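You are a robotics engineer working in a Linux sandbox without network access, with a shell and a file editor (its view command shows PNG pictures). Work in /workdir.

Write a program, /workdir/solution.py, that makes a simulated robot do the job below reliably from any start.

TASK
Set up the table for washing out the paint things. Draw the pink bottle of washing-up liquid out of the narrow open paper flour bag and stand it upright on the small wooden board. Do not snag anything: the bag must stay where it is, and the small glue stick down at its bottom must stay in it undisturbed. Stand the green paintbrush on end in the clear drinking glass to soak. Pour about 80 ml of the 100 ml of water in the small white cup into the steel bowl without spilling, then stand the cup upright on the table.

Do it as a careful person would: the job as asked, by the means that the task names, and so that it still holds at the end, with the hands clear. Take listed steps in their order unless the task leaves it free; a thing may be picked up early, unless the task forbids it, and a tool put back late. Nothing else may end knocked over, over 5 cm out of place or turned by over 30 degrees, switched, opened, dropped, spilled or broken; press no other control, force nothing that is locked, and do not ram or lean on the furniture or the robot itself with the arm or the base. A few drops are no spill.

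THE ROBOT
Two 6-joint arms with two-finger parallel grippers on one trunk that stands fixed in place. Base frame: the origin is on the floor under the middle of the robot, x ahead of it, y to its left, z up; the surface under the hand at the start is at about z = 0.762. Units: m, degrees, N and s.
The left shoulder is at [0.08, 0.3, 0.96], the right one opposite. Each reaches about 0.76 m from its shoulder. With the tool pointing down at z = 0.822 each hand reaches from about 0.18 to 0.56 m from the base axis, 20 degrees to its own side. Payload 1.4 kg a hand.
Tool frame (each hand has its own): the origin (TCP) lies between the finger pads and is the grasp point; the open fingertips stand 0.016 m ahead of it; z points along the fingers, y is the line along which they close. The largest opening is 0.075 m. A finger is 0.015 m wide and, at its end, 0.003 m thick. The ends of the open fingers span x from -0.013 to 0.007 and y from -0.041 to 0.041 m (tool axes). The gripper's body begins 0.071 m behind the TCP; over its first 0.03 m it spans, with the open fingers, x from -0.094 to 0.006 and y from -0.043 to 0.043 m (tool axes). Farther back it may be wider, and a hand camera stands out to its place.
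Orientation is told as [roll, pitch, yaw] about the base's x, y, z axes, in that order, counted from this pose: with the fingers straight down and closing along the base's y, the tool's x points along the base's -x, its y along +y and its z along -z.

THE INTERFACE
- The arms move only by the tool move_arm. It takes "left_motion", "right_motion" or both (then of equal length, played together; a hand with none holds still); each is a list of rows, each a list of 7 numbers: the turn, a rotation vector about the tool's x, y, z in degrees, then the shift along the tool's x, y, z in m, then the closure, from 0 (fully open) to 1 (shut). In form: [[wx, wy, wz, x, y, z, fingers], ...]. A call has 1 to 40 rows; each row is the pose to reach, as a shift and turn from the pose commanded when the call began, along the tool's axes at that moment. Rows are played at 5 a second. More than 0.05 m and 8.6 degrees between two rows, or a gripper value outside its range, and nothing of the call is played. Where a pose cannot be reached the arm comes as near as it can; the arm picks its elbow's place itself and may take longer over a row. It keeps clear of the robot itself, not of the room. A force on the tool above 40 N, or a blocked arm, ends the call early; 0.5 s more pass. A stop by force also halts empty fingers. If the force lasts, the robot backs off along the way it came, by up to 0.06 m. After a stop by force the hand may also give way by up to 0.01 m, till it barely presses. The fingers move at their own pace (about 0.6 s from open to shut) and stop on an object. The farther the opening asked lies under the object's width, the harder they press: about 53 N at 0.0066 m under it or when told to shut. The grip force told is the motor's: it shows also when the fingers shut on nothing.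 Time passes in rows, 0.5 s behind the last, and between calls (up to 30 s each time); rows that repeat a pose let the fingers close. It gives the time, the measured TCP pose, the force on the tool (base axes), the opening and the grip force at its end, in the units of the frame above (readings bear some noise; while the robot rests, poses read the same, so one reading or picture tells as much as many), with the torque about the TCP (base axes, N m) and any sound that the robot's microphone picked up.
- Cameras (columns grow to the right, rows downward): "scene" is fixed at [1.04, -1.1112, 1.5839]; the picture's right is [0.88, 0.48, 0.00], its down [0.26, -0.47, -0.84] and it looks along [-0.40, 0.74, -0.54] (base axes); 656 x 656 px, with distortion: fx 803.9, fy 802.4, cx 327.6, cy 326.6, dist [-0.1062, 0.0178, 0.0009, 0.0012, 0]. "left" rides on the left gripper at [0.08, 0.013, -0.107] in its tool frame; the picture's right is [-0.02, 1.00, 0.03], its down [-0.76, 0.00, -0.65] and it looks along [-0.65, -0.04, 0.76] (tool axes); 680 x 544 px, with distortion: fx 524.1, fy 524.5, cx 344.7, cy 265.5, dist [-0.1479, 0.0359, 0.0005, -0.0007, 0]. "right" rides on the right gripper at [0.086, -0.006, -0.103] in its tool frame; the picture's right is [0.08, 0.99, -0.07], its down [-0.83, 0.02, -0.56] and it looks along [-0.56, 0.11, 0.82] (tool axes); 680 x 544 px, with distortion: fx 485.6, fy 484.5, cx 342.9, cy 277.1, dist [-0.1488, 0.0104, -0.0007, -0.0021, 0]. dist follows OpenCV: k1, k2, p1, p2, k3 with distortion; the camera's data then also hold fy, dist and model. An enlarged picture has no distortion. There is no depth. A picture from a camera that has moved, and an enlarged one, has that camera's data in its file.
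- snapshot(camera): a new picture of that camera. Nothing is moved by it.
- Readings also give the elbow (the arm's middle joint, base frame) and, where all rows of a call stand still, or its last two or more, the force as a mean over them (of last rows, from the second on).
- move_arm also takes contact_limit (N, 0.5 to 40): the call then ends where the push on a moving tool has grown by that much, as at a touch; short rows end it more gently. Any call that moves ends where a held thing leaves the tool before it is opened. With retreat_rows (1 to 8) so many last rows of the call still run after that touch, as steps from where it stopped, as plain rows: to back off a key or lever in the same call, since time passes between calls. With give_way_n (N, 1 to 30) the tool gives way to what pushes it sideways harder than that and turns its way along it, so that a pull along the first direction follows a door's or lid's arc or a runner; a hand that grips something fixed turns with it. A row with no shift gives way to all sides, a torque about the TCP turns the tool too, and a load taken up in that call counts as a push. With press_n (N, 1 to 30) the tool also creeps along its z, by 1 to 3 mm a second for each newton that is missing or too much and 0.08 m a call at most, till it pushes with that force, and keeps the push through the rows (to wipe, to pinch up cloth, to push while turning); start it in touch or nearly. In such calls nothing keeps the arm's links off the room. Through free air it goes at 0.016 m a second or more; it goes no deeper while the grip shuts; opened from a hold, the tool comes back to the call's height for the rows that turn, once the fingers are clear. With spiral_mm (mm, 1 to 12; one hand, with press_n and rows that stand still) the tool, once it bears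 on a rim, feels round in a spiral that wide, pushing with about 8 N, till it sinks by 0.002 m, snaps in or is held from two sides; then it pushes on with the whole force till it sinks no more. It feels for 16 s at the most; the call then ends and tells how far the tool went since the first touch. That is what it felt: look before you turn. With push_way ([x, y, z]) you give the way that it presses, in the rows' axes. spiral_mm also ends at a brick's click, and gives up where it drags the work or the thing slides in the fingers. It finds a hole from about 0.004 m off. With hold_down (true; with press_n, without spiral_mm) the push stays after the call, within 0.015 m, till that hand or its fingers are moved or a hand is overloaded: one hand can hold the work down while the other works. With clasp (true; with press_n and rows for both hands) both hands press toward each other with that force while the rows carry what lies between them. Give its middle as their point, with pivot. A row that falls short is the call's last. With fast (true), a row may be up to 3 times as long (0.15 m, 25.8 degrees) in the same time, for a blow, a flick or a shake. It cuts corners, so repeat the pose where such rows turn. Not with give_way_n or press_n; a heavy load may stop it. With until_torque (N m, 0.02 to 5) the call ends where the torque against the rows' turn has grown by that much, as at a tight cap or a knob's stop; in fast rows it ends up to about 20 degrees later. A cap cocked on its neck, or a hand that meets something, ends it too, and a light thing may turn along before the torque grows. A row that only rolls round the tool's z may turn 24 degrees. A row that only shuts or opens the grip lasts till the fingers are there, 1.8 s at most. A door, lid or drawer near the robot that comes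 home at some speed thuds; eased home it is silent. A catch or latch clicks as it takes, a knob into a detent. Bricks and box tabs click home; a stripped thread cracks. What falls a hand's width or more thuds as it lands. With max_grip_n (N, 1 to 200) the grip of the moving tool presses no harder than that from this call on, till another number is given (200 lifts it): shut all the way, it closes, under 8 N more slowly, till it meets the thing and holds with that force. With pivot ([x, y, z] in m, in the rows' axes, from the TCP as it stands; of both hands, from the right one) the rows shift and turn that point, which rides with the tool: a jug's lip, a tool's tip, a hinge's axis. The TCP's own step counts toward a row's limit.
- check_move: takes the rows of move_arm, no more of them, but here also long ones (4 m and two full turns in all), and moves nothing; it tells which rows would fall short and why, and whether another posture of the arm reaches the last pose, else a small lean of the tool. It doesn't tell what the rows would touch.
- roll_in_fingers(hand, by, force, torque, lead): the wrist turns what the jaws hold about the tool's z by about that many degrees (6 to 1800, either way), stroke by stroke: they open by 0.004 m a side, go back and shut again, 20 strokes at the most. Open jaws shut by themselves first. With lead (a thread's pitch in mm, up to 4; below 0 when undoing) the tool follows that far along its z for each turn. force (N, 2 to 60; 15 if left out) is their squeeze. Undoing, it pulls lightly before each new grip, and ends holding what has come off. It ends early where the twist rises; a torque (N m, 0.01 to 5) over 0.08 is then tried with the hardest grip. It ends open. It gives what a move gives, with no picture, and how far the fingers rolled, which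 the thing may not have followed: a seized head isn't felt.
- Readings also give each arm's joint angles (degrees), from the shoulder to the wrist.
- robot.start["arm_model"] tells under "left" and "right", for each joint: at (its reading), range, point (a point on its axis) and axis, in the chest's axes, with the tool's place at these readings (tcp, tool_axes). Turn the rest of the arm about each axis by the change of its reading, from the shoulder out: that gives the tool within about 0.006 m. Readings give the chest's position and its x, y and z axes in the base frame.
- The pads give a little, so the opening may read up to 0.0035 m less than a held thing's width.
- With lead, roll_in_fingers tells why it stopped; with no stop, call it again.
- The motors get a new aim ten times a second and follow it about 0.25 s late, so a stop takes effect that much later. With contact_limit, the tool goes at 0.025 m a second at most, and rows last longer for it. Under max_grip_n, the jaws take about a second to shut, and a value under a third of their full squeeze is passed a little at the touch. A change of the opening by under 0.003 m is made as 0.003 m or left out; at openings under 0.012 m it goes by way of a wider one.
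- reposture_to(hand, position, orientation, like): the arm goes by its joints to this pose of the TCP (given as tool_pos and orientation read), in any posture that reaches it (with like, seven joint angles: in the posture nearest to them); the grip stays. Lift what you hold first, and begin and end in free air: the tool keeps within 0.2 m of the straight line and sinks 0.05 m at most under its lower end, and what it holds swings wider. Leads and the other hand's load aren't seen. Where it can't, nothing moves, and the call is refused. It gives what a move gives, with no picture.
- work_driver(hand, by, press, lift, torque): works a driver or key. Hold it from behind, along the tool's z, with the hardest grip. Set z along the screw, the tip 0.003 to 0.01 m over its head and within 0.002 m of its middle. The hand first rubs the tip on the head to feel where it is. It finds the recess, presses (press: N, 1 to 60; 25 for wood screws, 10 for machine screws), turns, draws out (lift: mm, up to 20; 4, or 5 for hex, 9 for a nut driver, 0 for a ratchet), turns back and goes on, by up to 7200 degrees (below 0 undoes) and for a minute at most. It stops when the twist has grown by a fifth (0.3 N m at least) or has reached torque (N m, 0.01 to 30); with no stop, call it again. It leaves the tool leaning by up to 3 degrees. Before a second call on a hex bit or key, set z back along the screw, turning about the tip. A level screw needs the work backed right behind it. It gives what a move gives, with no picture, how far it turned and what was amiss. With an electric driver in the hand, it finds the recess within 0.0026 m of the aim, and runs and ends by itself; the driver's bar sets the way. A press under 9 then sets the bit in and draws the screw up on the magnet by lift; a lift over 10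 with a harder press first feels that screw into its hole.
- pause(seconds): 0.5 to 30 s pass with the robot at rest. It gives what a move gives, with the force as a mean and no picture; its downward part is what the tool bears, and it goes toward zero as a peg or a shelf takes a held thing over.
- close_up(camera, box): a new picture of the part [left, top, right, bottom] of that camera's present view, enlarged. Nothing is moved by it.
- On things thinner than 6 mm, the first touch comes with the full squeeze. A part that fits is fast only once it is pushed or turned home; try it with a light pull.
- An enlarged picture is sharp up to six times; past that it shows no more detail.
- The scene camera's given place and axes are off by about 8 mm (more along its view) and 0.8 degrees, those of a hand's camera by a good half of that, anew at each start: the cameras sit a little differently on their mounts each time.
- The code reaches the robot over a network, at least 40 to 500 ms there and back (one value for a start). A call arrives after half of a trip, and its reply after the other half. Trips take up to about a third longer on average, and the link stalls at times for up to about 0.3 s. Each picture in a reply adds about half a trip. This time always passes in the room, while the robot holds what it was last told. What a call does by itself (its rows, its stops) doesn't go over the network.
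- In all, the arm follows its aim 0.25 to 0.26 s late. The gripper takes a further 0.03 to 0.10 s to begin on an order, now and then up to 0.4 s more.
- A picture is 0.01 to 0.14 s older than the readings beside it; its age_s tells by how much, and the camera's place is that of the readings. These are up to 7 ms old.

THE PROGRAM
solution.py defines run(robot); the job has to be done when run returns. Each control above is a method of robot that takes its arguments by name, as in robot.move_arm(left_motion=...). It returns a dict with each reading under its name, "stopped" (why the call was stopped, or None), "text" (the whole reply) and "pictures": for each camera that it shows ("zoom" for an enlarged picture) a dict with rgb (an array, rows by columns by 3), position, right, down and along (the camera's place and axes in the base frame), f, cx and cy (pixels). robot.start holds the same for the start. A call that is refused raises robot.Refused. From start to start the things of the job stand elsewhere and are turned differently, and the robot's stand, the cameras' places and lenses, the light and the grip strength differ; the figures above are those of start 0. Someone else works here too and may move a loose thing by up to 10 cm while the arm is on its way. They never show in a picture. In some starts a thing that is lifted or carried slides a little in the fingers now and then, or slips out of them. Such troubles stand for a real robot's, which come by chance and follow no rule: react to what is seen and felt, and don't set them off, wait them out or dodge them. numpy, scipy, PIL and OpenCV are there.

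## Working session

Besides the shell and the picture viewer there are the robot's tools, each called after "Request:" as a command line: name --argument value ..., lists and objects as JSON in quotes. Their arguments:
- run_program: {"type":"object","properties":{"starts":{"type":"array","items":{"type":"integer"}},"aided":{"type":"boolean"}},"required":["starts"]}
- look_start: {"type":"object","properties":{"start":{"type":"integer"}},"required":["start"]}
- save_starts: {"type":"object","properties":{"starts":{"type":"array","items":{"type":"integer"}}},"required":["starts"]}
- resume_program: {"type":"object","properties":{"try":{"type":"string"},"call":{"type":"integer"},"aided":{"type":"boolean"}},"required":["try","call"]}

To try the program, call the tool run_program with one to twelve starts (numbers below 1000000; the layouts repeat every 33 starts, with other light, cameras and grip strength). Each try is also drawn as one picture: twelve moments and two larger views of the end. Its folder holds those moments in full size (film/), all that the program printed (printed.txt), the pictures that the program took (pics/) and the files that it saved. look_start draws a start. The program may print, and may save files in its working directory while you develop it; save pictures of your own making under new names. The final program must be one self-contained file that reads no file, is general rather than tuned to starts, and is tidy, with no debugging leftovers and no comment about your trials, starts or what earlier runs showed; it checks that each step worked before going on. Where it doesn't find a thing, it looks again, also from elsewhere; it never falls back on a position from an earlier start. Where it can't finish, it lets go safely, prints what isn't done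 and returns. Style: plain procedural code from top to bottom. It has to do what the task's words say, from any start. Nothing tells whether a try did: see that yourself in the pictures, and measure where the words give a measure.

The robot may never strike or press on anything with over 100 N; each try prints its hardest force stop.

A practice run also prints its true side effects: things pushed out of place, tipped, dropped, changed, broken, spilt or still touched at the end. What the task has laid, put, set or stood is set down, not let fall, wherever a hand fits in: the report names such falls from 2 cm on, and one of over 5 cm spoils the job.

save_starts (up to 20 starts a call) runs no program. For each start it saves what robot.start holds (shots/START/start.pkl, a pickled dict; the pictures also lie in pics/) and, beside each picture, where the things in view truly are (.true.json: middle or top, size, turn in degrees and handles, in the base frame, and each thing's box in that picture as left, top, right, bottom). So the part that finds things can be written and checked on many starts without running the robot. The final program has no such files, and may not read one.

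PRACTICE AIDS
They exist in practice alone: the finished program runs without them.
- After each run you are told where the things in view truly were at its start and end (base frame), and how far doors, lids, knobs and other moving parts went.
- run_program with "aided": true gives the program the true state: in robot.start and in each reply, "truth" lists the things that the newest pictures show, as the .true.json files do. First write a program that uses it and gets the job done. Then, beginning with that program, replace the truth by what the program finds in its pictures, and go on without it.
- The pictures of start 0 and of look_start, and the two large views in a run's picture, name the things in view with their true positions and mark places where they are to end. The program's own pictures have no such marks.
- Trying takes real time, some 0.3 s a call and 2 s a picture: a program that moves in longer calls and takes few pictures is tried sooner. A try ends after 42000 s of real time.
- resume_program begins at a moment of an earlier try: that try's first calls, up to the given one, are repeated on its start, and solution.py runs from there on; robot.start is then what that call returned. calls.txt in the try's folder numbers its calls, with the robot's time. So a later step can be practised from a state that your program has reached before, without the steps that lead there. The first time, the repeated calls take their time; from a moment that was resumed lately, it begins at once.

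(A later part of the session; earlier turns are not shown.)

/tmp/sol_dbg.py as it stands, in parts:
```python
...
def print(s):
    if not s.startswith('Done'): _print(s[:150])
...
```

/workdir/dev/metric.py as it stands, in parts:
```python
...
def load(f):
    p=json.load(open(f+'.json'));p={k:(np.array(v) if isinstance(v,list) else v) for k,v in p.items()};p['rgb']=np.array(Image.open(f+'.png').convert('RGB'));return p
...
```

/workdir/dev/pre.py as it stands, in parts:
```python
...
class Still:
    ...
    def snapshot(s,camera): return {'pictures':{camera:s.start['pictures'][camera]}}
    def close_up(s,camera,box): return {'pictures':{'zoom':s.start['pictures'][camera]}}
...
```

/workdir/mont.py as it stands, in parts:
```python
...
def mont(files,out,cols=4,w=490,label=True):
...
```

```bash
cd /workdir; cat src/j_job.py
```

```text
# ---------------------------------------------------------------- the bottle and the brush

def bottle_onto_board(w):
    def on_board():
        locate(w, "board")
        locate(w, "bottle")
        return (abs(inverse(thing_pose(w, "board")) @ thing_pose(w, "bottle"))[:2, 3] < BOARD_HALF[:2] - 0.025).all()

    if not on_board():
        arm, tools = bring(w, "bottle")
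        set_down(w, arm, tools)
        park(w, arm)
        if not on_board():
            raise RuntimeError("the bottle isn't standing well on the board")


def brush_in_glass(w):
    """Whether the brush is seen standing in the glass, with its bristles on the floor and its handle against the rim."""
    locate(w, "glass")
    dice, foot = w["dice"], thing_pose(w, "glass")[:3, 3]
    tips = foot + GLASS_FLOOR * UP + turn(2, dice.uniform(0, 2 * np.pi, 6000))[..., 0] * 0.024 * dice.random((6000, 1)) ** 0.5
    rims = foot + GLASS_HEIGHT * UP + turn(2, dice.uniform(0, 2 * np.pi, 6000))[..., 0] * (GLASS_TOP - 0.01)
    axes = turn(2, heading(tips - rims)) @ turn(1, np.arcsin(unit(rims - tips)[:, 2]))
    frames = pose(axes, tips) @ pose(at=[-BRUSH_HALF, 0, 0])
    cameras = ["scene"] * bool(visible(w, "scene", carried(frames[:40], [[-0.06, 0, 0]])[:, 0], "brush").mean() > 0.7)
    for arm in free_arms(w, foot):
        if len(cameras) < 2 and aim_camera(w, arm, "brush", foot + 0.13 * UP, distance=0.4):
            sight_all(w, arm["name"])
            cameras.append(arm["name"])
    pictures = [take_picture(w, camera, foot + 0.12 * UP, 0.14) for camera in cameras]
    scores = np.zeros(len(frames))
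    for picture in pictures:
        views = inverse(camera_pose(w, picture, w["x"])) @ frames
        blur = 0.002 * picture["f"] / length(views[0, :3, 3])
        scores += np.maximum(outline_scores(picture, "brush", views, slopes(picture["rgb"].astype(np.float32), blur)), 0)
    before = dict(w["things"])
    note_leaning(w, "brush", frames[scores.argmax()])
    if "there" in [sight(w, picture, "brush") for picture in pictures]:
        return True
    w["things"] = before
    return False


def brush_into_glass(w):
    if "brush" not in w["things"] and brush_in_glass(w):
        return
    arm, ((above,), (down, leaning), (_, away)) = bring(w, "brush")
    go_straight(w, arm, above, 0.4)
    settle(w, arm, 0.002)
    go_straight(w, arm, shifted(down, 0.01 * UP), 0.3)
    settle(w, arm, 0.002)
    go_straight(w, arm, np.array([down, leaning]), 0.2)
    log_state(w, arm, "brush", "leaning")  #DBG
    note_leaning(w, "brush", thing_pose(w, "brush"))
    arm["weight"] = 0.0
    set_fingers(w, arm, 0.022)
    set_fingers(w, arm, WIDEST_GAP)
    go_straight(w, arm, away, 0.3)
    park(w, arm)
    if not brush_in_glass(w):
        del w["things"]["brush"]
        raise RuntimeError("the brush isn't seen standing in the glass")


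# ---------------------------------------------------------------- the water

FILLED, TO_POUR = 100.0, 80.0
FARTHEST_BOWL = 0.72


def inner_radius(z):
    return np.interp(z, [0, CUP_HEIGHT], [CUP_FOOT, CUP_TOP]) - CUP_WALL


def millilitres(height, tilt=0.0):
    """What the cup holds at a tilt when the water stands this high on the low side of its wall."""
    z = np.linspace(CUP_FLOOR, CUP_HEIGHT, 551)
    radius = inner_radius(z)
    dry = np.clip((inner_radius(height) - (height - z) / np.tan(tilt + 1e-6)) / radius, -1, 1)
    return 1e6 * (CUP_HEIGHT - CUP_FLOOR) * np.mean(radius ** 2 * (np.arccos(dry) - dry * np.sqrt(1 - dry ** 2)))


def water_line(picture, frame):
    """The height under which the cup's far wall looks less red, given the cup's pose in the camera's axes; or None."""
    eye, z = inverse(frame)[:3, 3], np.arange(CUP_FLOOR, CUP_HEIGHT - 0.002, 0.00025)[:, None]
    around = heading(-eye) + np.linspace(-0.8, 0.8, 100)
    wall = xyz(inner_radius(z) * np.cos(around), inner_radius(z) * np.sin(around), z)
    at_rim = wall + (eye - wall) * ((CUP_HEIGHT - z) / (eye[2] - z))[..., None]
    shown = (length(at_rim[..., :2]) < inner_radius(CUP_HEIGHT) - 0.002)[:-6]
    redness = np.log(5 + sample(picture["rgb"].astype(np.float32), pixels(picture, carried(frame, wall)))) @ [2, -1, -1]
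    steps = ((redness[6:] - redness[:-6]) * shown).sum(1) / (shown.sum(1) + 10)
    steps -= np.median(steps)
    log("  water step", float(steps.max()), float(1000 * z[steps.argmax() + 3, 0]), "ml", millilitres(z[steps.argmax() + 3, 0]))  #DBG
    return z[steps.argmax() + 3, 0] if steps.max() > 0.08 else None


def water_in_cup(w):
    """Look into the resting cup and read the water line on its far wall. Gives millilitres, or None if no line shows."""
    locate(w, "cup")
    for arm in free_arms(w, middle_of(w, "cup")):
        if aim_camera(w, arm, "cup", middle_of(w, "cup"), STOOPED, 0.25, steep=True):
            picture = picture_of(w, arm["name"], "cup", thing_pose(w, "cup"), 0.02)
            log("  level picture", len(_LOG) - 1)  #DBG
            fit = fit_in(w, picture, "cup", thing_pose(w, "cup"), 0.02)
            if is_good(fit):
                line = water_line(picture, fit["pose"])
                return line and millilitres(line)
    return None


def tilt_cup(w, arm, cups, start, end, pace, weight=None):
    """Move the held cup from one tilt to another, along its poses at even steps from upright to the full tilt."""
    at = np.linspace(start, end, 7)[1:] / FULL_TILT * (len(cups) - 1)
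    k = np.minimum(at.astype(int), len(cups) - 2)
    way = nudged(cups[k], (at - k)[:, None] * difference(cups[k], cups[k + 1]))
    go_straight(w, arm, way @ inverse(load_of(w, arm)[1]), pace, weight, strict=False)


def pour(w, arm, tools, keep):
    """Tilt the cup slowly till it can hold no more than what is to be kept, wait for the flow to end, and right it."""
    tilts = np.linspace(FULL_TILT, 40 * DEG, 33)
    last = np.interp(keep, [millilitres(CUP_HEIGHT, tilt) for tilt in tilts], tilts)
    cups, bowl, tilt = tools @ load_of(w, arm)[1], thing_pose(w, "bowl"), 18 * DEG
    log_pour(w, arm, cups)  #DBG
    tilt_cup(w, arm, cups, 0, tilt, 0.25)
    try:
        for further, lighter in ((40 * DEG, 0.2), (last - 7 * DEG, 0.4), (last, 0.2), (last, 0.0)):
            settle(w, arm, 0.003)
            locate(w, "bowl", arm)
            if has_moved(w, "bowl", bowl):
                raise RuntimeError("the bowl has been moved")
            check_grip(w, arm)
            tilt_cup(w, arm, cups, tilt, further, 0.13, arm["weight"] - lighter)
            tilt = further
        settle(w, arm, 0.001)
        w["robot"].pause(seconds=3)
        w["water_left"] = keep
        log_state(w, arm, "cup", "poured %.1f" % (last / DEG))  #DBG
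    finally:
        if is_holding(arm, "cup"):
            tilt_cup(w, arm, cups, tilt, 0, 0.4)


def pour_water(w):
    locate(w, "bowl")
    water = water_in_cup(w)
    keep = w.setdefault("water_to_keep", (water if water and abs(water - FILLED) < 25 else FILLED) - TO_POUR)
    if (water or w["water_left"]) <= keep + 12:
        return
    if w["bowl_may_shift"] and min(distance_to(w, arm, "bowl") for arm in w["arms"].values()) > FARTHEST_BOWL:
        w["bowl_may_shift"] = False
        slide_nearer(w, "bowl", reach_for(w, "bowl"))
    home = thing_pose(w, "cup")[:3, 3]
    arm, ((above,), tools) = bring(w, "cup")
    go_straight(w, arm, tools[0], 0.3)
    pour(w, arm, tools, keep)
    go_straight(w, arm, shifted(tool_at(arm, arm["goal"]), (above - tools[0])[:3, 3]), 0.4, strict=False)
    check_grip(w, arm)
    review(w)
    set_down(w, arm, plan_setting(w, arm, home))
    water = water_in_cup(w)
    if water is not None:
        print(f"About {water:.0f} ml are left in the cup.")
        if water > keep + 12:
            raise RuntimeError("too little has been poured")


# ---------------------------------------------------------------- the job

STEPS = (("bottle", bottle_onto_board, "standing the bottle on the board"),
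         ("brush", brush_into_glass, "standing the brush in the glass"),
         ("cup", pour_water, "pouring the water into the bowl"))


def attempt(w, action, *arguments):
    """Do something and say whether it went through; if not, print why."""
    try:
        action(w, *arguments)
        return True
    except (RuntimeError, w["robot"].Refused) as trouble:
        print(f"Trouble: {trouble}.")
        log("TROUBLE", action.__name__, trouble)  #DBG
        return False


def raise_hands(w):
    for arm in w["arms"].values():
        go_straight(w, arm, shifted(tool_of(arm), 0.1 * UP))
        park(w, arm)


def run(robot):
    w = new_world(robot)
    log_start(w)  #DBG
    attempt(w, raise_hands)
    for name, step, _ in STEPS:
        for _ in range(7):
            if len(w["things"]) < len(THINGS):
                attempt(w, survey)
                log_things(w)  #DBG
            log("==", step.__name__)  #DBG
            done = attempt(w, step)
            for arm in w["arms"].values():
                if not attempt(w, recover, arm):
                    attempt(w, recover, arm)
            if done:
                w["finished"].append(name)
                break
    for name, _, words in STEPS:
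        print(f"{'Done' if name in w['finished'] else 'NOT done'}: {words}.")
```

```bash
cd /workdir; cat mont.py; python3 - <<'E'
import cv2
from mont import mont
d='runs/034_start1993/pics/'
ims=[]
for n in ['255_scene','292_scene','320_scene','358_scene']:
    im=cv2.imread(d+n+'.png')[420:656,220:456]; im=cv2.resize(im,None,fx=1.7,fy=1.7,interpolation=cv2.INTER_CUBIC); cv2.putText(im,n,(3,14),0,.45,(255,255,0)); ims.append(im)
for n in ['275_right','281_right','298_right','300_right']:
    im=cv2.imread(d+n+'.png'); im=cv2.resize(im,(401,321),interpolation=cv2.INTER_AREA); cv2.putText(im,n,(3,14),0,.45,(255,255,0)); ims.append(im)
mont(ims,'/workdir/v/m.jpg',4,400,False)
E
```

```text
import sys
from PIL import Image, ImageDraw
def mont(files,out,cols=4,w=490,label=True):
    ims=[Image.open(f).convert('RGB') if isinstance(f,str) else Image.fromarray(f) for f in files]
    ims=[i.resize((w,round(i.height*w/i.width)),Image.LANCZOS) for i in ims]
    h=max(i.height for i in ims); rows=(len(ims)+cols-1)//cols
    W=Image.new('RGB',(w*min(cols,len(ims)),h*rows))
    for k,i in enumerate(ims):
        if label: ImageDraw.Draw(i).text((3,3),files[k][-32:] if isinstance(files[k],str) else str(k),fill=(0,255,255))
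        W.paste(i,(w*(k%cols),h*(k//cols)))
    W.save(out,quality=90)
if __name__=='__main__': mont(sys.argv[3:],'v/m.jpg',int(sys.argv[1]),int(sys.argv[2]))
```

View /workdir/v/m.jpg

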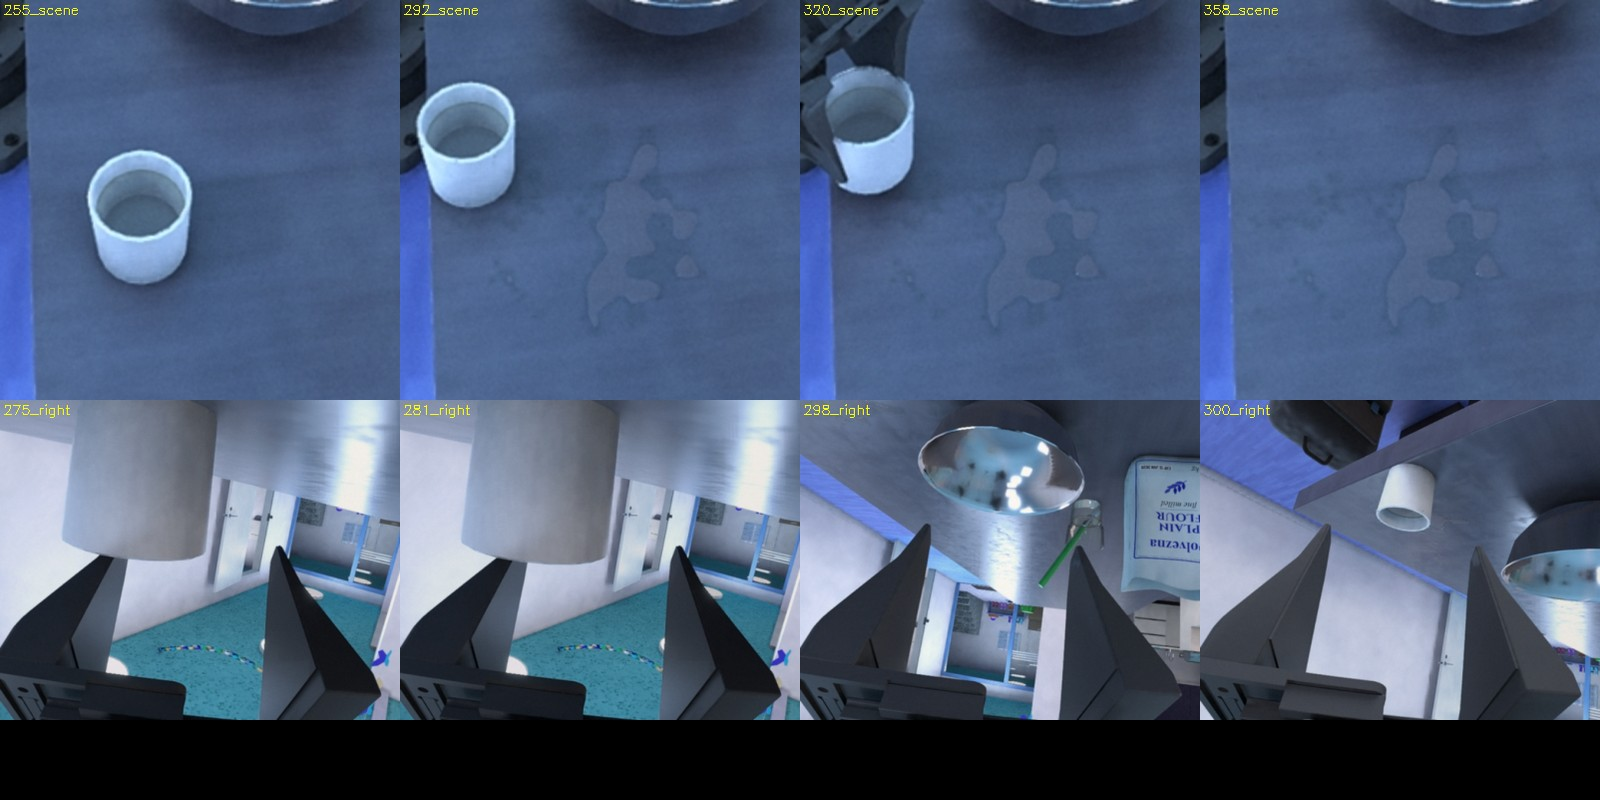

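```bash
cd /workdir; cp solution.py /tmp/solution_v2.py; cp -r src /tmp/src_bak23; cat > solution.py <<'E'
def run(robot):
    print(robot.start["text"][:1500])
    robot.close_up(camera="scene", box=[200, 400, 456, 656])
    robot.snapshot(camera="right")
E
```

```text
(no output)
```

Request:
resume_program --try "034_start1993" --call 252

```text
start 1993: the program ran to its end; ended at 309 s after 2 calls; force stops 0; side effects: paint cup is still touched; something was spilt; picture: runs/035_start1993/film.png
truly, at the start (base frame, m): washing-up liquid middle [0.577, 0.167, 0.882], turned -44.0 degrees; breakfast board middle [0.452, 0.293, 0.772], turned 140.0 degrees; paintbrush middle [0.457, 0.035, 0.773], turned 89.0 degrees; glass top [0.762, 0.175, 0.775], turned -70.0 degrees; paint cup middle [0.789, -0.332, 0.796], turned 44.0 degrees; steel bowl middle [0.701, -0.078, 0.812], turned -49.0 degrees; bag of flour middle [0.587, 0.157, 0.86], turned -44.0 degrees; glass middle [0.762, 0.175, 0.814], turned -70.0 degrees
truly, at the end (base frame, m): washing-up liquid middle [0.455, 0.296, 0.891], turned -26.0 degrees; breakfast board middle [0.452, 0.293, 0.772], turned 140.0 degrees; paintbrush middle [0.777, 0.151, 0.866], turned 126.0 degrees; glass top [0.762, 0.175, 0.775], turned -70.0 degrees; paint cup middle [0.8, -0.333, 0.796], turned 62.0 degrees; steel bowl middle [0.701, -0.078, 0.812], turned -49.0 degrees; bag of flour middle [0.587, 0.157, 0.86], turned -44.0 degrees
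time: 308.5
left_tool_pos: [0.3359, 0.3006, 1.1288]
left_orientation: [1.2, -48.0, -1.9]
left_force: [-0.2, 0.3, -2.2]
left_mean force: [0.6, -0.65, -1.45]
left_moment: [-0.01, -0.07, -0.03]
left_finger_gap: 0.0746
left_finger_force: 0.1
left_joint angles: [0.0, -25.4, 0.0, 99.8, 57.6, 89.8, -1.3]
left_elbow: [-0.0331, 0.2998, 1.1989]
right_tool_pos: [0.7881, -0.2977, 0.859]
right_orientation: [4.2, -68.7, 4.1]
right_force: [0.0, 0.1, 0.5]
right_mean force: [1.1, 0.09, -0.77]
right_moment: [-0.03, -0.09, -0.02]
right_finger_gap: 0.0046
right_finger_force: 10.0
right_joint angles: [-1.9, 74.2, 0.0, 39.8, -2.4, 80.2, -2.2]
right_elbow: [0.3341, -0.309, 1.0318]
right joints allow a turn about the tool's z of: [120.0, -110.0]
chest position: [-0.0, -0.0001, 0.96]
chest axes: [[1.0, 0.0, 0.0], [0.0, 1.0, 0.0], [0.0, 0.0, 1.0]]
```

Request:
resume_program --try "034_start1993" --call 249

```text
start 1993: the program ran to its end; ended at 305 s after 2 calls; force stops 0; side effects: the hand isn't clear of paint cup; picture: runs/036_start1993/film.png
truly, at the start (base frame, m): washing-up liquid middle [0.577, 0.167, 0.882], turned -44.0 degrees; breakfast board middle [0.452, 0.293, 0.772], turned 140.0 degrees; paintbrush middle [0.457, 0.035, 0.773], turned 89.0 degrees; glass top [0.762, 0.175, 0.775], turned -70.0 degrees; paint cup middle [0.789, -0.332, 0.796], turned 44.0 degrees; steel bowl middle [0.701, -0.078, 0.812], turned -49.0 degrees; bag of flour middle [0.587, 0.157, 0.86], turned -44.0 degrees; glass middle [0.762, 0.175, 0.814], turned -70.0 degrees
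truly, at the end (base frame, m): washing-up liquid middle [0.455, 0.296, 0.891], turned -26.0 degrees; breakfast board middle [0.452, 0.293, 0.772], turned 140.0 degrees; paintbrush middle [0.777, 0.151, 0.866], turned 126.0 degrees; glass top [0.762, 0.175, 0.775], turned -70.0 degrees; paint cup middle [0.789, -0.332, 0.796], turned 44.0 degrees; steel bowl middle [0.701, -0.078, 0.812], turned -49.0 degrees; bag of flour middle [0.587, 0.157, 0.86], turned -44.0 degrees
time: 304.2
left_tool_pos: [0.3359, 0.3006, 1.1288]
left_orientation: [1.2, -48.0, -1.9]
left_force: [-0.2, 0.3, -2.2]
left_mean force: [0.62, -0.65, -1.44]
left_moment: [-0.01, -0.07, -0.03]
left_finger_gap: 0.0746
left_finger_force: 0.1
left_joint angles: [0.0, -25.4, 0.0, 99.8, 57.6, 89.8, -1.3]
left_elbow: [-0.0331, 0.2998, 1.1989]
right_tool_pos: [0.7875, -0.2978, 0.8581]
right_orientation: [4.3, -68.5, 4.0]
right_force: [2.2, 0.1, -1.1]
right_mean force: [2.2, 0.19, -1.57]
right_moment: [-0.04, -0.02, -0.01]
right_finger_gap: 0.0241
right_finger_force: 0.0
right_joint angles: [-1.9, 74.2, 0.0, 39.8, -2.2, 80.1, -2.2]
right_elbow: [0.3341, -0.309, 1.0318]
right joints allow a turn about the tool's z of: [120.0, -110.0]
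chest position: [-0.0, -0.0001, 0.96]
chest axes: [[1.0, 0.0, 0.0], [0.0, 1.0, 0.0], [0.0, 0.0, 1.0]]
```

```bash
cd /workdir; cat src/f_move.py
```

```text
# ---------------------------------------------------------------- moving

PARKED = np.array([0, -25, 100, 60, 90, 0]) * DEG
STOOPED = np.array([0, 15, 75, 65, 90, 0]) * DEG


def tool_of(arm):
    return tool_at(arm, arm["q"])


def start_afresh(w, arm):
    """After a stop all motors are told to stay where they were read. Let the arm come to rest and go on from there."""
    for each in w["arms"].values():
        each["order"] = each["read"]
    arm["was_stopped"] = True
    take_readings(w, w["robot"].pause(seconds=1.5))
    arm["weight"] *= arm["gap"] > 0.005
    refresh_arms(w)
    arm["goal"] = arm["q"]


def send(w, arm, orders, **options):
    """Play joint orders, one to a row. Raises RuntimeError if the arm is stopped on the way."""
    fine = [arm["order"]]
    for order in orders:
        step = difference(tool_at(arm, fine[-1]), tool_at(arm, order))
        parts = int(max(length(step[:3]) / 0.045, length(step[3:]) / (8 * DEG))) + 1
        fine.extend(np.linspace(fine[-1], order, parts + 1)[1:])
    for first in range(1, len(fine), 40):
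        part = np.array(fine[first:first + 40])
        steps = inverse(tool_at(arm, arm["order"])) @ tool_at(arm, part)
        rows = np.c_[to_vector(steps[:, :3, :3]) / DEG, steps[:, :3, 3], np.full(len(part), arm["closure"])]
        reply = w["robot"].move_arm(**{arm["name"] + "_motion": rows.tolist()}, **options)
        take_readings(w, reply)
        arm["order"] = part[-1]
        log_move(w, arm, reply, len(part))  #DBG
        if reply["stopped"] or "out of reach" in reply["text"]:
            start_afresh(w, arm)
            raise RuntimeError(f"the {arm['name']} arm was stopped ({reply['stopped'] or 'out of reach'})")


def orders_for(arm, path, ways, weights):
    """What the motors must be told so that the soft arm truly takes these postures under its load."""
    sag = np.asarray(weights)[..., None] * levers(arm, path, arm["hook"]) / STIFFNESS
    drag = ways * friction(arm, path, weights) + np.where(ways > 0, arm["drag"][1], arm["drag"][0])
    return np.clip(path - arm["offsets"] - bending(arm, path, ways, weights) - sag + drag, JOINT_LOW, JOINT_HIGH)


def follow(w, arm, path, pace=1.0, weight=None):
    """Move along a path of postures, easing in and out. With weight, the load borne changes to that on the way."""
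    path = np.vstack([arm["goal"], path])
    tools = tool_at(arm, path)
    steps = difference(tools[:-1], tools[1:])
    cost = np.max([length(steps[:, :3]) / 0.04, length(steps[:, 3:]) / (7 * DEG),
                   abs(np.diff(path, axis=0)).max(1) / (10 * DEG)], 0) / pace
    covered = np.r_[0, np.cumsum(cost + 1e-6)]
    weights = [arm["weight"], arm["weight"] if weight is None else weight]
    calls = int(covered[-1] / 34) + 1
    arm["came_from"] = path
    for call in range(calls):
        rows = int(max(min(1.5 * covered[-1] / calls, covered[-1] / calls + 4), 2 * np.ptp(weights))) + 1
        speed = np.minimum(np.minimum(np.arange(rows) + 1, rows - np.arange(rows)), 5)
        at = (call + np.r_[0, np.cumsum(speed), speed.sum()] / speed.sum()) * covered[-1] / calls
        postures = np.array([np.interp(at, covered, column) for column in path.T]).T
        ways = []
        for change in np.diff(postures, axis=0):
            arm["way"] = np.where((abs(change) > 1e-5) & (np.ptp(postures, axis=0) > 0.15 * DEG), np.sign(change), arm["way"])
            ways.append(arm["way"])
        borne = np.interp(at[1:], covered[[0, -1]], weights)
        arm["goal"], arm["weight"] = postures[-1], borne[-1]
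        send(w, arm, orders_for(arm, postures[1:], np.array(ways), borne))
    arm["came_from"] = None


def settle(w, arm, within=0.0015, tries=3):
    """Work off what friction has left between the arm and its goal, and learn that friction."""
    for _ in range(tries):
        off = difference(tool_of(arm), tool_at(arm, arm["goal"]))
        if length(off[:3]) < within and length(off[3:]) < within / 0.1:
            return
        short = np.clip(arm["goal"] - arm["q"], -1.5 * DEG, 1.5 * DEG)
        for k in np.flatnonzero(abs(short) > 0.09 * DEG):
            arm["drag"][int(arm["way"][k] > 0), k] += short[k]
            arm["way"][k] = np.sign(short[k])
        most = 0.3 * DEG + 1.5 * friction(arm, arm["q"], arm["weight"])
        arm["drag"] = np.clip(arm["drag"], -most, most)
        send(w, arm, [orders_for(arm, arm["goal"], arm["way"], arm["weight"])] * 2)


def go_straight(w, arm, tools, pace=1.0, weight=None, strict=True):
    """Move the tool on straight lines to one pose, or through several; if not strict, as near to them as the arm gets."""
    corners = np.concatenate([tool_at(arm, arm["goal"])[None], tools.reshape(-1, 4, 4)])
    share = np.linspace(0.1, 1, 10)[:, None]
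    line = nudged(corners[:-1, None], share * difference(corners[:-1], corners[1:])[:, None]).reshape(-1, 4, 4)
    if strict and room_at(arm, line).min() < -5 * DEG:
        raise RuntimeError(f"a pose is beyond the {arm['name']} arm's reach")
    path, now = joints_for(arm, line), astray(arm, arm["read"], w["x"])
    for _ in range(4):
        path = (path + joints_for(arm, shifted(line, now - astray(arm, np.maximum(path, JOINT_LOW), w["x"])))) / 2
    follow(w, arm, path, pace, weight)


def levelled(arm, path, held):
    """The postures, with the tool turned about its own point so that what it holds is upright."""
    tools = tool_at(arm, path)
    axis = (tools @ held)[..., :3, 2]
    fix = unit(np.cross(axis, UP)) * np.arccos(np.clip(axis[..., 2:], -1, 1))
    return joints_for(arm, pose(from_vector(fix) @ tools[..., :3, :3], tools[..., :3, 3]))


def find_route(w, arm, goal):
    """A path of postures that keeps clear of everything and keeps a bottle or cup upright; None if there is none."""
    start, load, t = arm["goal"], load_of(w, arm), np.linspace(0, 1, 31)[:, None]
    ends = np.minimum(clearance(w, arm, np.array([start, goal]), load=load), 0.04)
    wanted = np.minimum(0.04, np.minimum(ends[0] + 0.15 * t[:, 0], ends[1] + 0.15 * (1 - t[:, 0])))[1:-1] - 0.002
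    best = (np.inf, None)
    for spread, count in ((0.0, 1), (0.4, 40), (0.8, 50), (1.0, 50), (1.7, 80), (0.6, 150), (1.2, 150)):
        bends = spread * DEG * (w["dice"].normal(size=(2, count, 1, 6)) * [15, 20, 25, 25, 20, 20] - [0, 20, 10, 0, 0, 0])
        paths = start + t * (goal - start) + 3 * t * (1 - t) * ((1 - t) * bends[0] + t * bends[1])
        paths[:, 1:-1] = np.clip(paths[:, 1:-1], JOINT_LOW + arm["offsets"], JOINT_HIGH + arm["offsets"])
        if load and load[0] != "brush":
            paths[:, 1:-1] = levelled(arm, paths[:, 1:-1], load[1])
        room = clearance(w, arm, paths[:, 1:-1], load=load)
        jumps = abs(np.diff(paths, axis=1)).max(-1)
        lacking = np.maximum(wanted - room, 0).max(1)
        safe = (room > np.minimum(wanted - 0.004, 0.012)).all(1) & (jumps.max(1) < 25 * DEG)
        safe &= joint_room(arm, paths).min(1) > -3 * DEG
        cost = np.where(safe, jumps.sum(1) + 100 * lacking, np.inf)
        if cost.min() < best[0]:
            best = (cost.min(), paths[cost.argmin()])
            if lacking[cost.argmin()] < 0.004:
                break
    return best[1]


def travel(w, arm, goal, pace=1.0):
    """Go to a posture by a clear way; from a place too cramped for one, rise first."""
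    if abs(goal - arm["goal"]).max() > 0.2 * DEG:
        arm["drag"] = 0.3 * arm["drag"]
        path = find_route(w, arm, goal)
        if path is None:
            log("  no route; rising")  #DBG
            go_straight(w, arm, shifted(tool_of(arm), 0.06 * UP), 0.3, strict=False)
            path = find_route(w, arm, goal)
        if path is None:
            raise RuntimeError(f"there is no clear way for the {arm['name']} arm")
        follow(w, arm, path[1:], pace)


def park(w, arm):
    if abs(PARKED - arm["goal"]).max() > 8 * DEG and not load_of(w, arm):
        travel(w, arm, PARKED)


def set_fingers(w, arm, gap, force=200):
    arm["closure"] = float(np.clip(1 - gap / WIDEST_GAP, 0, 1))
    send(w, arm, [arm["order"]] * 2, max_grip_n=force)
```

Request:
resume_program --try "034_start1993" --call 251

```text
start 1993: the program ran to its end; ended at 307 s after 2 calls; force stops 0; side effects: the hand isn't clear of paint cup; picture: runs/037_start1993/film.png
truly, at the start (base frame, m): washing-up liquid middle [0.577, 0.167, 0.882], turned -44.0 degrees; breakfast board middle [0.452, 0.293, 0.772], turned 140.0 degrees; paintbrush middle [0.457, 0.035, 0.773], turned 89.0 degrees; glass top [0.762, 0.175, 0.775], turned -70.0 degrees; paint cup middle [0.789, -0.332, 0.796], turned 44.0 degrees; steel bowl middle [0.701, -0.078, 0.812], turned -49.0 degrees; bag of flour middle [0.587, 0.157, 0.86], turned -44.0 degrees; glass middle [0.762, 0.175, 0.814], turned -70.0 degrees
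truly, at the end (base frame, m): washing-up liquid middle [0.455, 0.296, 0.891], turned -26.0 degrees; breakfast board middle [0.452, 0.293, 0.772], turned 140.0 degrees; paintbrush middle [0.777, 0.151, 0.866], turned 126.0 degrees; glass top [0.762, 0.175, 0.775], turned -70.0 degrees; paint cup middle [0.789, -0.332, 0.796], turned 44.0 degrees; steel bowl middle [0.701, -0.078, 0.812], turned -49.0 degrees; wall table top [1.365, 0.781, 0.766], turned -40.0 degrees; bag of flour middle [0.587, 0.157, 0.86], turned -44.0 degrees
time: 306.7
left_tool_pos: [0.3359, 0.3006, 1.1288]
left_orientation: [1.2, -48.0, -1.9]
left_force: [-0.2, 0.3, -2.2]
left_mean force: [0.59, -0.67, -1.44]
left_moment: [-0.01, -0.07, -0.03]
left_finger_gap: 0.0746
left_finger_force: 0.1
left_joint angles: [0.0, -25.4, 0.0, 99.8, 57.6, 89.8, -1.3]
left_elbow: [-0.0331, 0.2998, 1.1989]
right_tool_pos: [0.7875, -0.2977, 0.8581]
right_orientation: [4.3, -68.5, 4.0]
right_force: [2.2, 0.1, -1.1]
right_mean force: [2.94, 0.06, -1.69]
right_moment: [-0.04, -0.02, -0.01]
right_finger_gap: 0.0125
right_finger_force: 0.0
right_joint angles: [-1.9, 74.2, 0.0, 39.8, -2.2, 80.1, -2.2]
right_elbow: [0.3341, -0.309, 1.0318]
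right joints allow a turn about the tool's z of: [120.0, -110.0]
chest position: [-0.0, -0.0001, 0.96]
chest axes: [[1.0, 0.0, 0.0], [0.0, 1.0, 0.0], [0.0, 0.0, 1.0]]
```

```bash
cd /workdir; cp /tmp/solution_v2.py solution.py; cat dev/b.py; cat dev/par.sh; cat dev/ed.py; cat dev/cuponly.py; cat build.sh final.sh; ls dev; grep -n "^CUP\|^BOWL" src/*.py
```

```text
exec(open('/workdir/dev/pre.py').read())
np.set_printoptions(precision=0)
def show(w):
    p=plan_taking(w,'cup');o=f" {p['arm']['name'][0]} {p['cost']:.1f} {p['kind']}"
    held=inverse(p['tools'][0][1])@thing_pose(w,'cup');b=thing_pose(w,'bowl')[:3,3];g=inverse(held)
    o+=f" p{np.arcsin(-p['tools'][0][1][2,2])/DEG:.0f} z{g[2,3]*1000:.0f} sh{length(g[:2,3])*1000:.0f}"
    if p['kind']=='direct':
        c=p["tools"][3]@held;d=-c[-1][2,:3]*[1,1,0];lip=carried(c,[unit(d)*CUP_TOP+UP*.06])[:,0]-b
        return o+f" psi{((heading(d)-heading(inverse(held)[:3,2]))/DEG+180)%360-180:.0f} off{length(lip[1,:2])*1000:.0f} h{lip[1,2]*1000:.0f}-{lip[-1,2]*1000:.0f}"
    to=(p['tools'][2][0] if p['kind']=='slide' else p['tools'][2][1])@held
    o+=f" by{(to-thing_pose(w,'cup'))[:2,3]*1000} >"
    note_standing(w,'cup',to);return o+show(w)
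for s in map(int,sys.argv[1:]):
    w=true_world(s);o=f'{s:2d}';t=time.time()
    note_standing(w,'bottle',thing_pose(w,'board'));del w['things']['brush']
    try:
        if min(distance_to(w,a,'bowl') for a in w['arms'].values())>FARTHEST_BOWL:
            p=plan_taking(w,'bowl');g=p['tools'][0][1];o+=f" BOWL {p['cost']:.1f} {joints_for(p['arm'],g)/DEG} at{(g-thing_pose(w,'bowl'))[:3,3]*1000} lean{np.arcsin(abs(g[2,1]))/DEG:.0f}"
            note_standing(w,'bowl',shifted(thing_pose(w,'bowl'),(p['tools'][2][0]-g)[:3,3]))
        o+=show(w)
    except RuntimeError as e: o+=' NONE'
    print(o,f'{time.time()-t:.0f}s')
par () 
{ 
    python3 $1 $(seq 0 16) > v/a.txt 2>&1 & python3 $1 $(seq 17 32) > v/b.txt 2>&1;
    wait;
    cat v/a.txt v/b.txt
}
par $1
import re,glob
def _find(t):
    r=[f for f in sorted(glob.glob('/workdir/src/*.py')) if t in open(f).read()];assert len(r)==1,(t,r);return r[0]
def sub(a,b):
    f=_find(a);s=open(f).read();assert s.count(a)==1,(a,s.count(a));open(f,'w').write(s.replace(a,b))
def redef(name,new):
    f=_find('\ndef '+name+'(');s=open(f).read();i=s.index('\ndef '+name+'(')+1;m=re.search(r'\n\n\n(?=\S)',s[i:]);j=i+m.start() if m else len(s.rstrip('\n'))
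    open(f,'w').write(s[:i]+new.strip('\n')+s[j:] if new else s[:i-3]+s[j:])
STEPS=STEPS[2:]
cd /workdir; cat src/*.py dev/dbg.py $@ > solution.py; python3 -m py_compile solution.py && wc -l solution.py
cd /workdir; python3 - <<'P'
import glob,re
s=''.join(open(f).read() for f in sorted(glob.glob('src/*.py')))
s=''.join(l for l in s.splitlines(True) if '#DBG' not in l)
s=re.sub(r'\n+(# -{20,})',r'\n\n\n\1',s);s=re.sub(r'\n{4,}','\n\n\n',s)
open('solution.py','w').write(s.rstrip('\n')+'\n')
P
python3 -m py_compile solution.py && wc -l solution.py
b.py
base.py
cal1.py
cal2.py
cal3.py
cuponly.py
dbg.py
ed.py
exp1.py
exp2.py
exp3.py
fakemove.py
fr.py
kin0.py
lean.py
levels_8.pkl
metric.py
mover.py
mv.py
ov.py
ova.py
par.sh
pourtest.py
pre.py
shapefit.py
sum.py
t1.py
t10.py
t11.py
t12.py
t13.py
t14.py
t2.py
t3.py
t4.py
t5.py
t6.py
t7.py
t8.py
t9.py
xs.py
src/b_vision.py:5:CUP_HEIGHT, CUP_TOP, CUP_FOOT, CUP_WALL, CUP_FLOOR = 0.060, 0.0338, 0.0305, 0.0033, 0.005
src/b_vision.py:6:BOWL_HEIGHT, BOWL_TOP = 0.092, 0.1095
src/d_room.py:7:BOWL_WALL = np.array([[0.0, 0.0], [0.05, 0.0], [0.09, 0.04], [BOWL_TOP, BOWL_HEIGHT]])
```

```bash
cd /workdir; cat src/d_room.py; ls shots/13 shots/13/pics; python3 - <<'E'
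import json
print(json.load(open('/workdir/shots/13/pics/000_scene.true.json')))
E
```

```text
# ---------------------------------------------------------------- what may be run into, and what hides things

PLATFORM = (pose(at=[0.04, 0, 0.845]), np.array([0.118, 0.452, 0.028]))
MAST = (pose(at=[-0.03, 0, 0.87]), 0.035, 1.0)
BOWL_WALL = np.array([[0.0, 0.0], [0.05, 0.0], [0.09, 0.04], [BOWL_TOP, BOWL_HEIGHT]])

# Balls (x, y, z, radius) that cover the upper arm, the forearm and the wrist, by the number of the link's frame.
LINK_BALLS = {
    1: [[0, 0, 0.09, 0.036], [0, 0, 0.15, 0.036], [0, 0, 0.21, 0.036]],
    2: [[-0.02, 0, 0.01, 0.06], [-0.04, 0, 0.07, 0.04], [-0.03, 0, 0.12, 0.036], [-0.015, 0, 0.18, 0.036]],
    3: [[0, -0.015, 0, 0.04], [0, 0.015, 0, 0.04], [-0.04, 0, 0.035, 0.034], [-0.07, 0, 0.074, 0.04]]}


def hand_balls(w, arm, gap):
    """Balls that cover the gripper and its camera, in the tool's frame."""
    finger = [[0.005, 0.001, 0.014, 0.002], [-0.009, 0.001, 0.014, 0.002], [0.004, 0.002, 0.0, 0.003],
              [0.003, 0.003, -0.014, 0.004], [-0.024, 0.003, -0.012, 0.004], [0.001, 0.006, -0.03, 0.007],
              [-0.036, 0.006, -0.034, 0.007], [-0.001, 0.009, -0.046, 0.01], [-0.001, 0.009, -0.063, 0.011],
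              [-0.03, 0.008, -0.058, 0.013], [-0.058, 0.008, -0.058, 0.012], [-0.086, 0.007, -0.063, 0.01]]
    balls = [[x, s * (gap / 2 + y), z, r] for x, y, z, r in finger for s in (-1, 1)]
    balls += [[x, y, -0.074, 0.014] for x in (-0.005, -0.044, -0.082) for y in (-0.032, 0, 0.032)]
    balls += [[-0.044, 0, z, 0.034] for z in (-0.105, -0.135, -0.165)] + [[-0.08, 0, -0.098, 0.02]]
    camera = carried(camera_seat(w, arm), [[0, 0, -0.016]])[0]
    balls += [[*(camera + t * ([-0.015, 0, -0.13] - camera)), 0.009] for t in (0.3, 0.55, 0.8)]
    return np.array(balls + [[*camera, 0.019]])


def thing_balls(name):
    """Balls that cover a thing which is carried, in its own frame."""
    if name == "brush":
        return np.array([[x, 0, 0, 0.008] for x in np.linspace(-0.094, 0.094, 11)])
    if name == "bottle":
        return np.array([[x, 0, z, 0.027] for x in (-0.014, 0.014) for z in (0.025, 0.06, 0.1, 0.14)])
    return np.array([[(r - 0.003) * np.cos(a), (r - 0.003) * np.sin(a), z, 0.004] for a in np.arange(10) * np.pi / 5
                     for r, z in ((CUP_FOOT, 0.003), (0.032, CUP_HEIGHT / 2), (CUP_TOP, CUP_HEIGHT - 0.003))])


def arm_balls(w, arm, q, load=None, gap=None):
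    """Middles and radii of the balls that cover an arm and its load, for one posture or a stack of them."""
    frames = arm_frames(arm, q)
    parts = [(frames[k], np.array(balls)) for k, balls in LINK_BALLS.items()]
    parts.append((frames[-1], hand_balls(w, arm, gap or arm["gap"])))
    if load:
        parts.append((frames[-1] @ load[1], thing_balls(load[0])))
    return (np.concatenate([carried(frame, balls[:, :3]) for frame, balls in parts], -2),
            np.concatenate([balls[:, 3] for _, balls in parts]))


def line_distance(points, a, b):
    along = np.clip(((points - a) * (b - a)).sum(-1) / ((b - a) ** 2).sum(-1), 0, 1)
    return length(points - a - along[..., None] * (b - a))


def box_distance(points, frame, half):
    over = abs((points - frame[:3, 3]) @ frame[:3, :3]) - half
    return length(np.maximum(over, 0)) + np.minimum(over.max(-1), 0)


def drum_distance(points, frame, radius, height):
    local = (points - frame[:3, 3]) @ frame[:3, :3]
    out, up = length(local[..., :2]) - radius, abs(local[..., 2] - height / 2) - height / 2
    return np.hypot(np.maximum(out, 0), np.maximum(up, 0)) + np.minimum(np.maximum(out, up), 0)


def thing_distance(points, name, frame):
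    if name == "bowl":
        local = points - frame[:3, 3]
        flat = np.stack([length(local[..., :2]), local[..., 2]], -1)
        return np.min([line_distance(flat, a, b) for a, b in zip(BOWL_WALL, BOWL_WALL[1:])], 0)
    if name == "bottle":
        return np.minimum(drum_distance(points, frame, 0.038, 0.16), drum_distance(points, frame, 0.016, BOTTLE_HEIGHT))
    if name in ("cup", "glass"):
        return drum_distance(points, frame, *((CUP_TOP, CUP_HEIGHT) if name == "cup" else (GLASS_TOP, GLASS_HEIGHT)))
    if name == "brush":
        return box_distance(points, frame, [BRUSH_HALF, 0.008, 0.008])
    half = BOARD_HALF if name == "board" else BAG_HALF + [0.003, 0.003, 0]
    return box_distance(points, shifted(frame, UP * half[2]), half)


def elbow_room(w, places, name):
    """How far places on the table are from all the other things, seen from above."""
    gaps = [box_distance(xyz(places[:, 0], places[:, 1], PLATFORM[0][2, 3]), *PLATFORM)]
    for other, thing in w["things"].items():
        if other != name and not thing["holder"]:
            frame = thing_pose(w, other)
            level = xyz(places[:, 0], places[:, 1], frame[2, 3] + 0.005)
            gaps.append(length(level - frame[:3, 3]) - BOWL_TOP if other == "bowl" else thing_distance(level, other, frame))
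    return np.min(gaps, 0)


def room_distance(w, points, skip=()):
    """Distance from points to the nearest thing on the table or fixed part of the robot."""
    gaps = [box_distance(points, *PLATFORM), drum_distance(points, *MAST)]
    gaps += [thing_distance(points, name, thing_pose(w, name)) for name, thing in w["things"].items()
             if name not in skip and not thing["holder"]]
    return np.min(gaps, 0)


def guard_room(w, arm, q):
    """Room left till the robot itself, going by its motors alone, holds the hand back from its platform."""
    balls = hand_balls(w, arm, WIDEST_GAP)
    tools = tool_at(dict(arm, base=pose(at=arm["shoulder"])), q - arm["offsets"])
    return (box_distance(carried(tools, balls[:, :3]), *PLATFORM) - balls[:, 3] - 0.012 * (balls[:, 0] < 0.01)).min(-1)


def clearance(w, arm, q, skip=(), load=None, gap=None):
    """Free room around an arm and its load (name, pose in the tool). The table's level is well known, so it counts less."""
    points, radii = arm_balls(w, arm, q, load, gap)
    height = points[..., 2] - table_height(w) - w["headroom"]
    free = np.minimum(room_distance(w, points, skip), height + 0.014 + 3 * np.minimum(height - radii, 0))
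    other = other_arm(w, arm)
    frames = arm_frames(other, other["q"])
    corners = [frame[:3, 3] for frame in frames[1:5] + [frames[-1], frames[-1] @ other["seat"]]]
    for a, b in zip(corners, corners[1:]):
        free = np.minimum(free, line_distance(points, a, b) - 0.09)
    elbow = arm_frames(arm, q)[2][..., None, :3, 3]
    own = line_distance(points, arm["shoulder"] - 0.05 * UP, elbow) - 0.055
    free = np.where(np.arange(len(radii)) < len(LINK_BALLS[1] + LINK_BALLS[2]), free, np.minimum(free, own))
    return np.minimum((free - radii).min(-1), guard_room(w, arm, q))


def gripper_distance(points, gap):
    """How far, at least, points in the tool's frame are from its wedge-shaped fingers and its body."""
    x, y, z = np.moveaxis(points, -1, 0)
    back, out = 0.016 - z, abs(y) - gap / 2
    finger = np.max([-back, -0.82 * (x + 0.009) - 0.57 * back, -out, out - 0.003 - 0.26 * back], 0)
    body = np.maximum(0.076 - back, abs(y) - 0.05)
    return np.maximum(np.minimum(finger, body), abs(x + 0.045) - 0.052)


def behind_gripper(start, end, gap, least=0.0):
    """Whether the gripper stands on a line of sight that starts near it; all in the tool's frame."""
    reach = np.minimum(np.linspace(least, 0.18, 30), length(end - start)[..., None])
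    return gripper_distance(start[..., None, :] + unit(end - start)[..., None, :] * reach[..., None], gap).min(-1) < 0.003


def in_the_open(w, camera, eye, points, name):
    """Whether nothing known, the camera's own arm aside, stands between an eye and points of the named thing."""
    reach = np.minimum(0.022 * 1.13 ** np.arange(30), length(eye - points)[..., None])
    rays = points[..., None, :] + unit(eye - points)[..., None, :] * reach[..., None]
    slim = [name, "glass", "brush", "board"] + ["bottle"] * (name == "bag")
    free = room_distance(w, rays, slim).min(-1) > 0.004
    for arm in w["arms"].values():
        load = load_of(w, arm)
        if load and load[0] not in slim:
            free &= thing_distance(np.linspace(points, eye, 40), load[0], thing_pose(w, load[0])).min(0) > 0.003
        if arm["name"] != camera:
            middles, radii = arm_balls(w, arm, arm["q"])
            free &= (line_distance(middles, points[..., None, :], eye) > radii).all(-1)
            to_tool = inverse(tool_at(arm, arm["q"]))
            free &= ~behind_gripper(carried(to_tool, points), carried(to_tool, [eye]), arm["gap"])
    return free & (name != "bowl" or eye[2] > table_height(w) + BOWL_HEIGHT + 0.04)
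shots/13:
pics
start.pkl

shots/13/pics:
000_left.json
000_left.png
000_left.true.json
000_right.json
000_right.png
000_right.true.json
000_scene.json
000_scene.png
000_scene.true.json
{'time_s': 0.0, 'things': [{'name': 'washing-up liquid', 'centre': [0.577, 0.167, 0.882], 'size': [0.078, 0.05, 0.225], 'yaw': -44.0, 'tilt': 0, 'foot_top_z': [0.769, 0.994], 'box': [443, 308, 485, 352]}, {'name': 'breakfast board', 'centre': [0.452, 0.293, 0.772], 'size': [0.11, 0.18, 0.012], 'yaw': 140.0, 'tilt': 0, 'foot_top_z': [0.766, 0.778], 'box': [506, 350, 610, 440]}, {'name': 'paintbrush', 'centre': [0.457, 0.035, 0.773], 'size': [0.202, 0.018, 0.013], 'yaw': 89.0, 'tilt': 0, 'foot_top_z': [0.766, 0.779], 'box': [370, 317, 418, 342]}, {'name': 'glass', 'top': [0.762, 0.175, 0.775], 'size': [0.04, 0.04], 'yaw': -70.0}, {'name': 'paint cup', 'centre': [0.789, -0.332, 0.796], 'size': [0.068, 0.068, 0.06], 'yaw': 44.0, 'tilt': 0, 'foot_top_z': [0.766, 0.826], 'box': [118, 341, 161, 393]}, {'name': 'steel bowl', 'centre': [0.701, -0.078, 0.812], 'size': [0.22, 0.22, 0.092], 'yaw': -49.0, 'tilt': 0, 'foot_top_z': [0.766, 0.858], 'box': [221, 321, 359, 432]}, {'name': 'bag of flour', 'centre': [0.587, 0.157, 0.86], 'size': [0.121, 0.081, 0.188], 'yaw': -44.0, 'tilt': 0, 'foot_top_z': [0.766, 0.954], 'box': [410, 308, 506, 437]}, {'name': 'glass', 'centre': [0.762, 0.175, 0.814], 'size': [0.077, 0.073, 0.096], 'yaw': -70.0, 'tilt': 0, 'foot_top_z': [0.766, 0.862], 'box': [386, 435, 441, 509]}]}
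```

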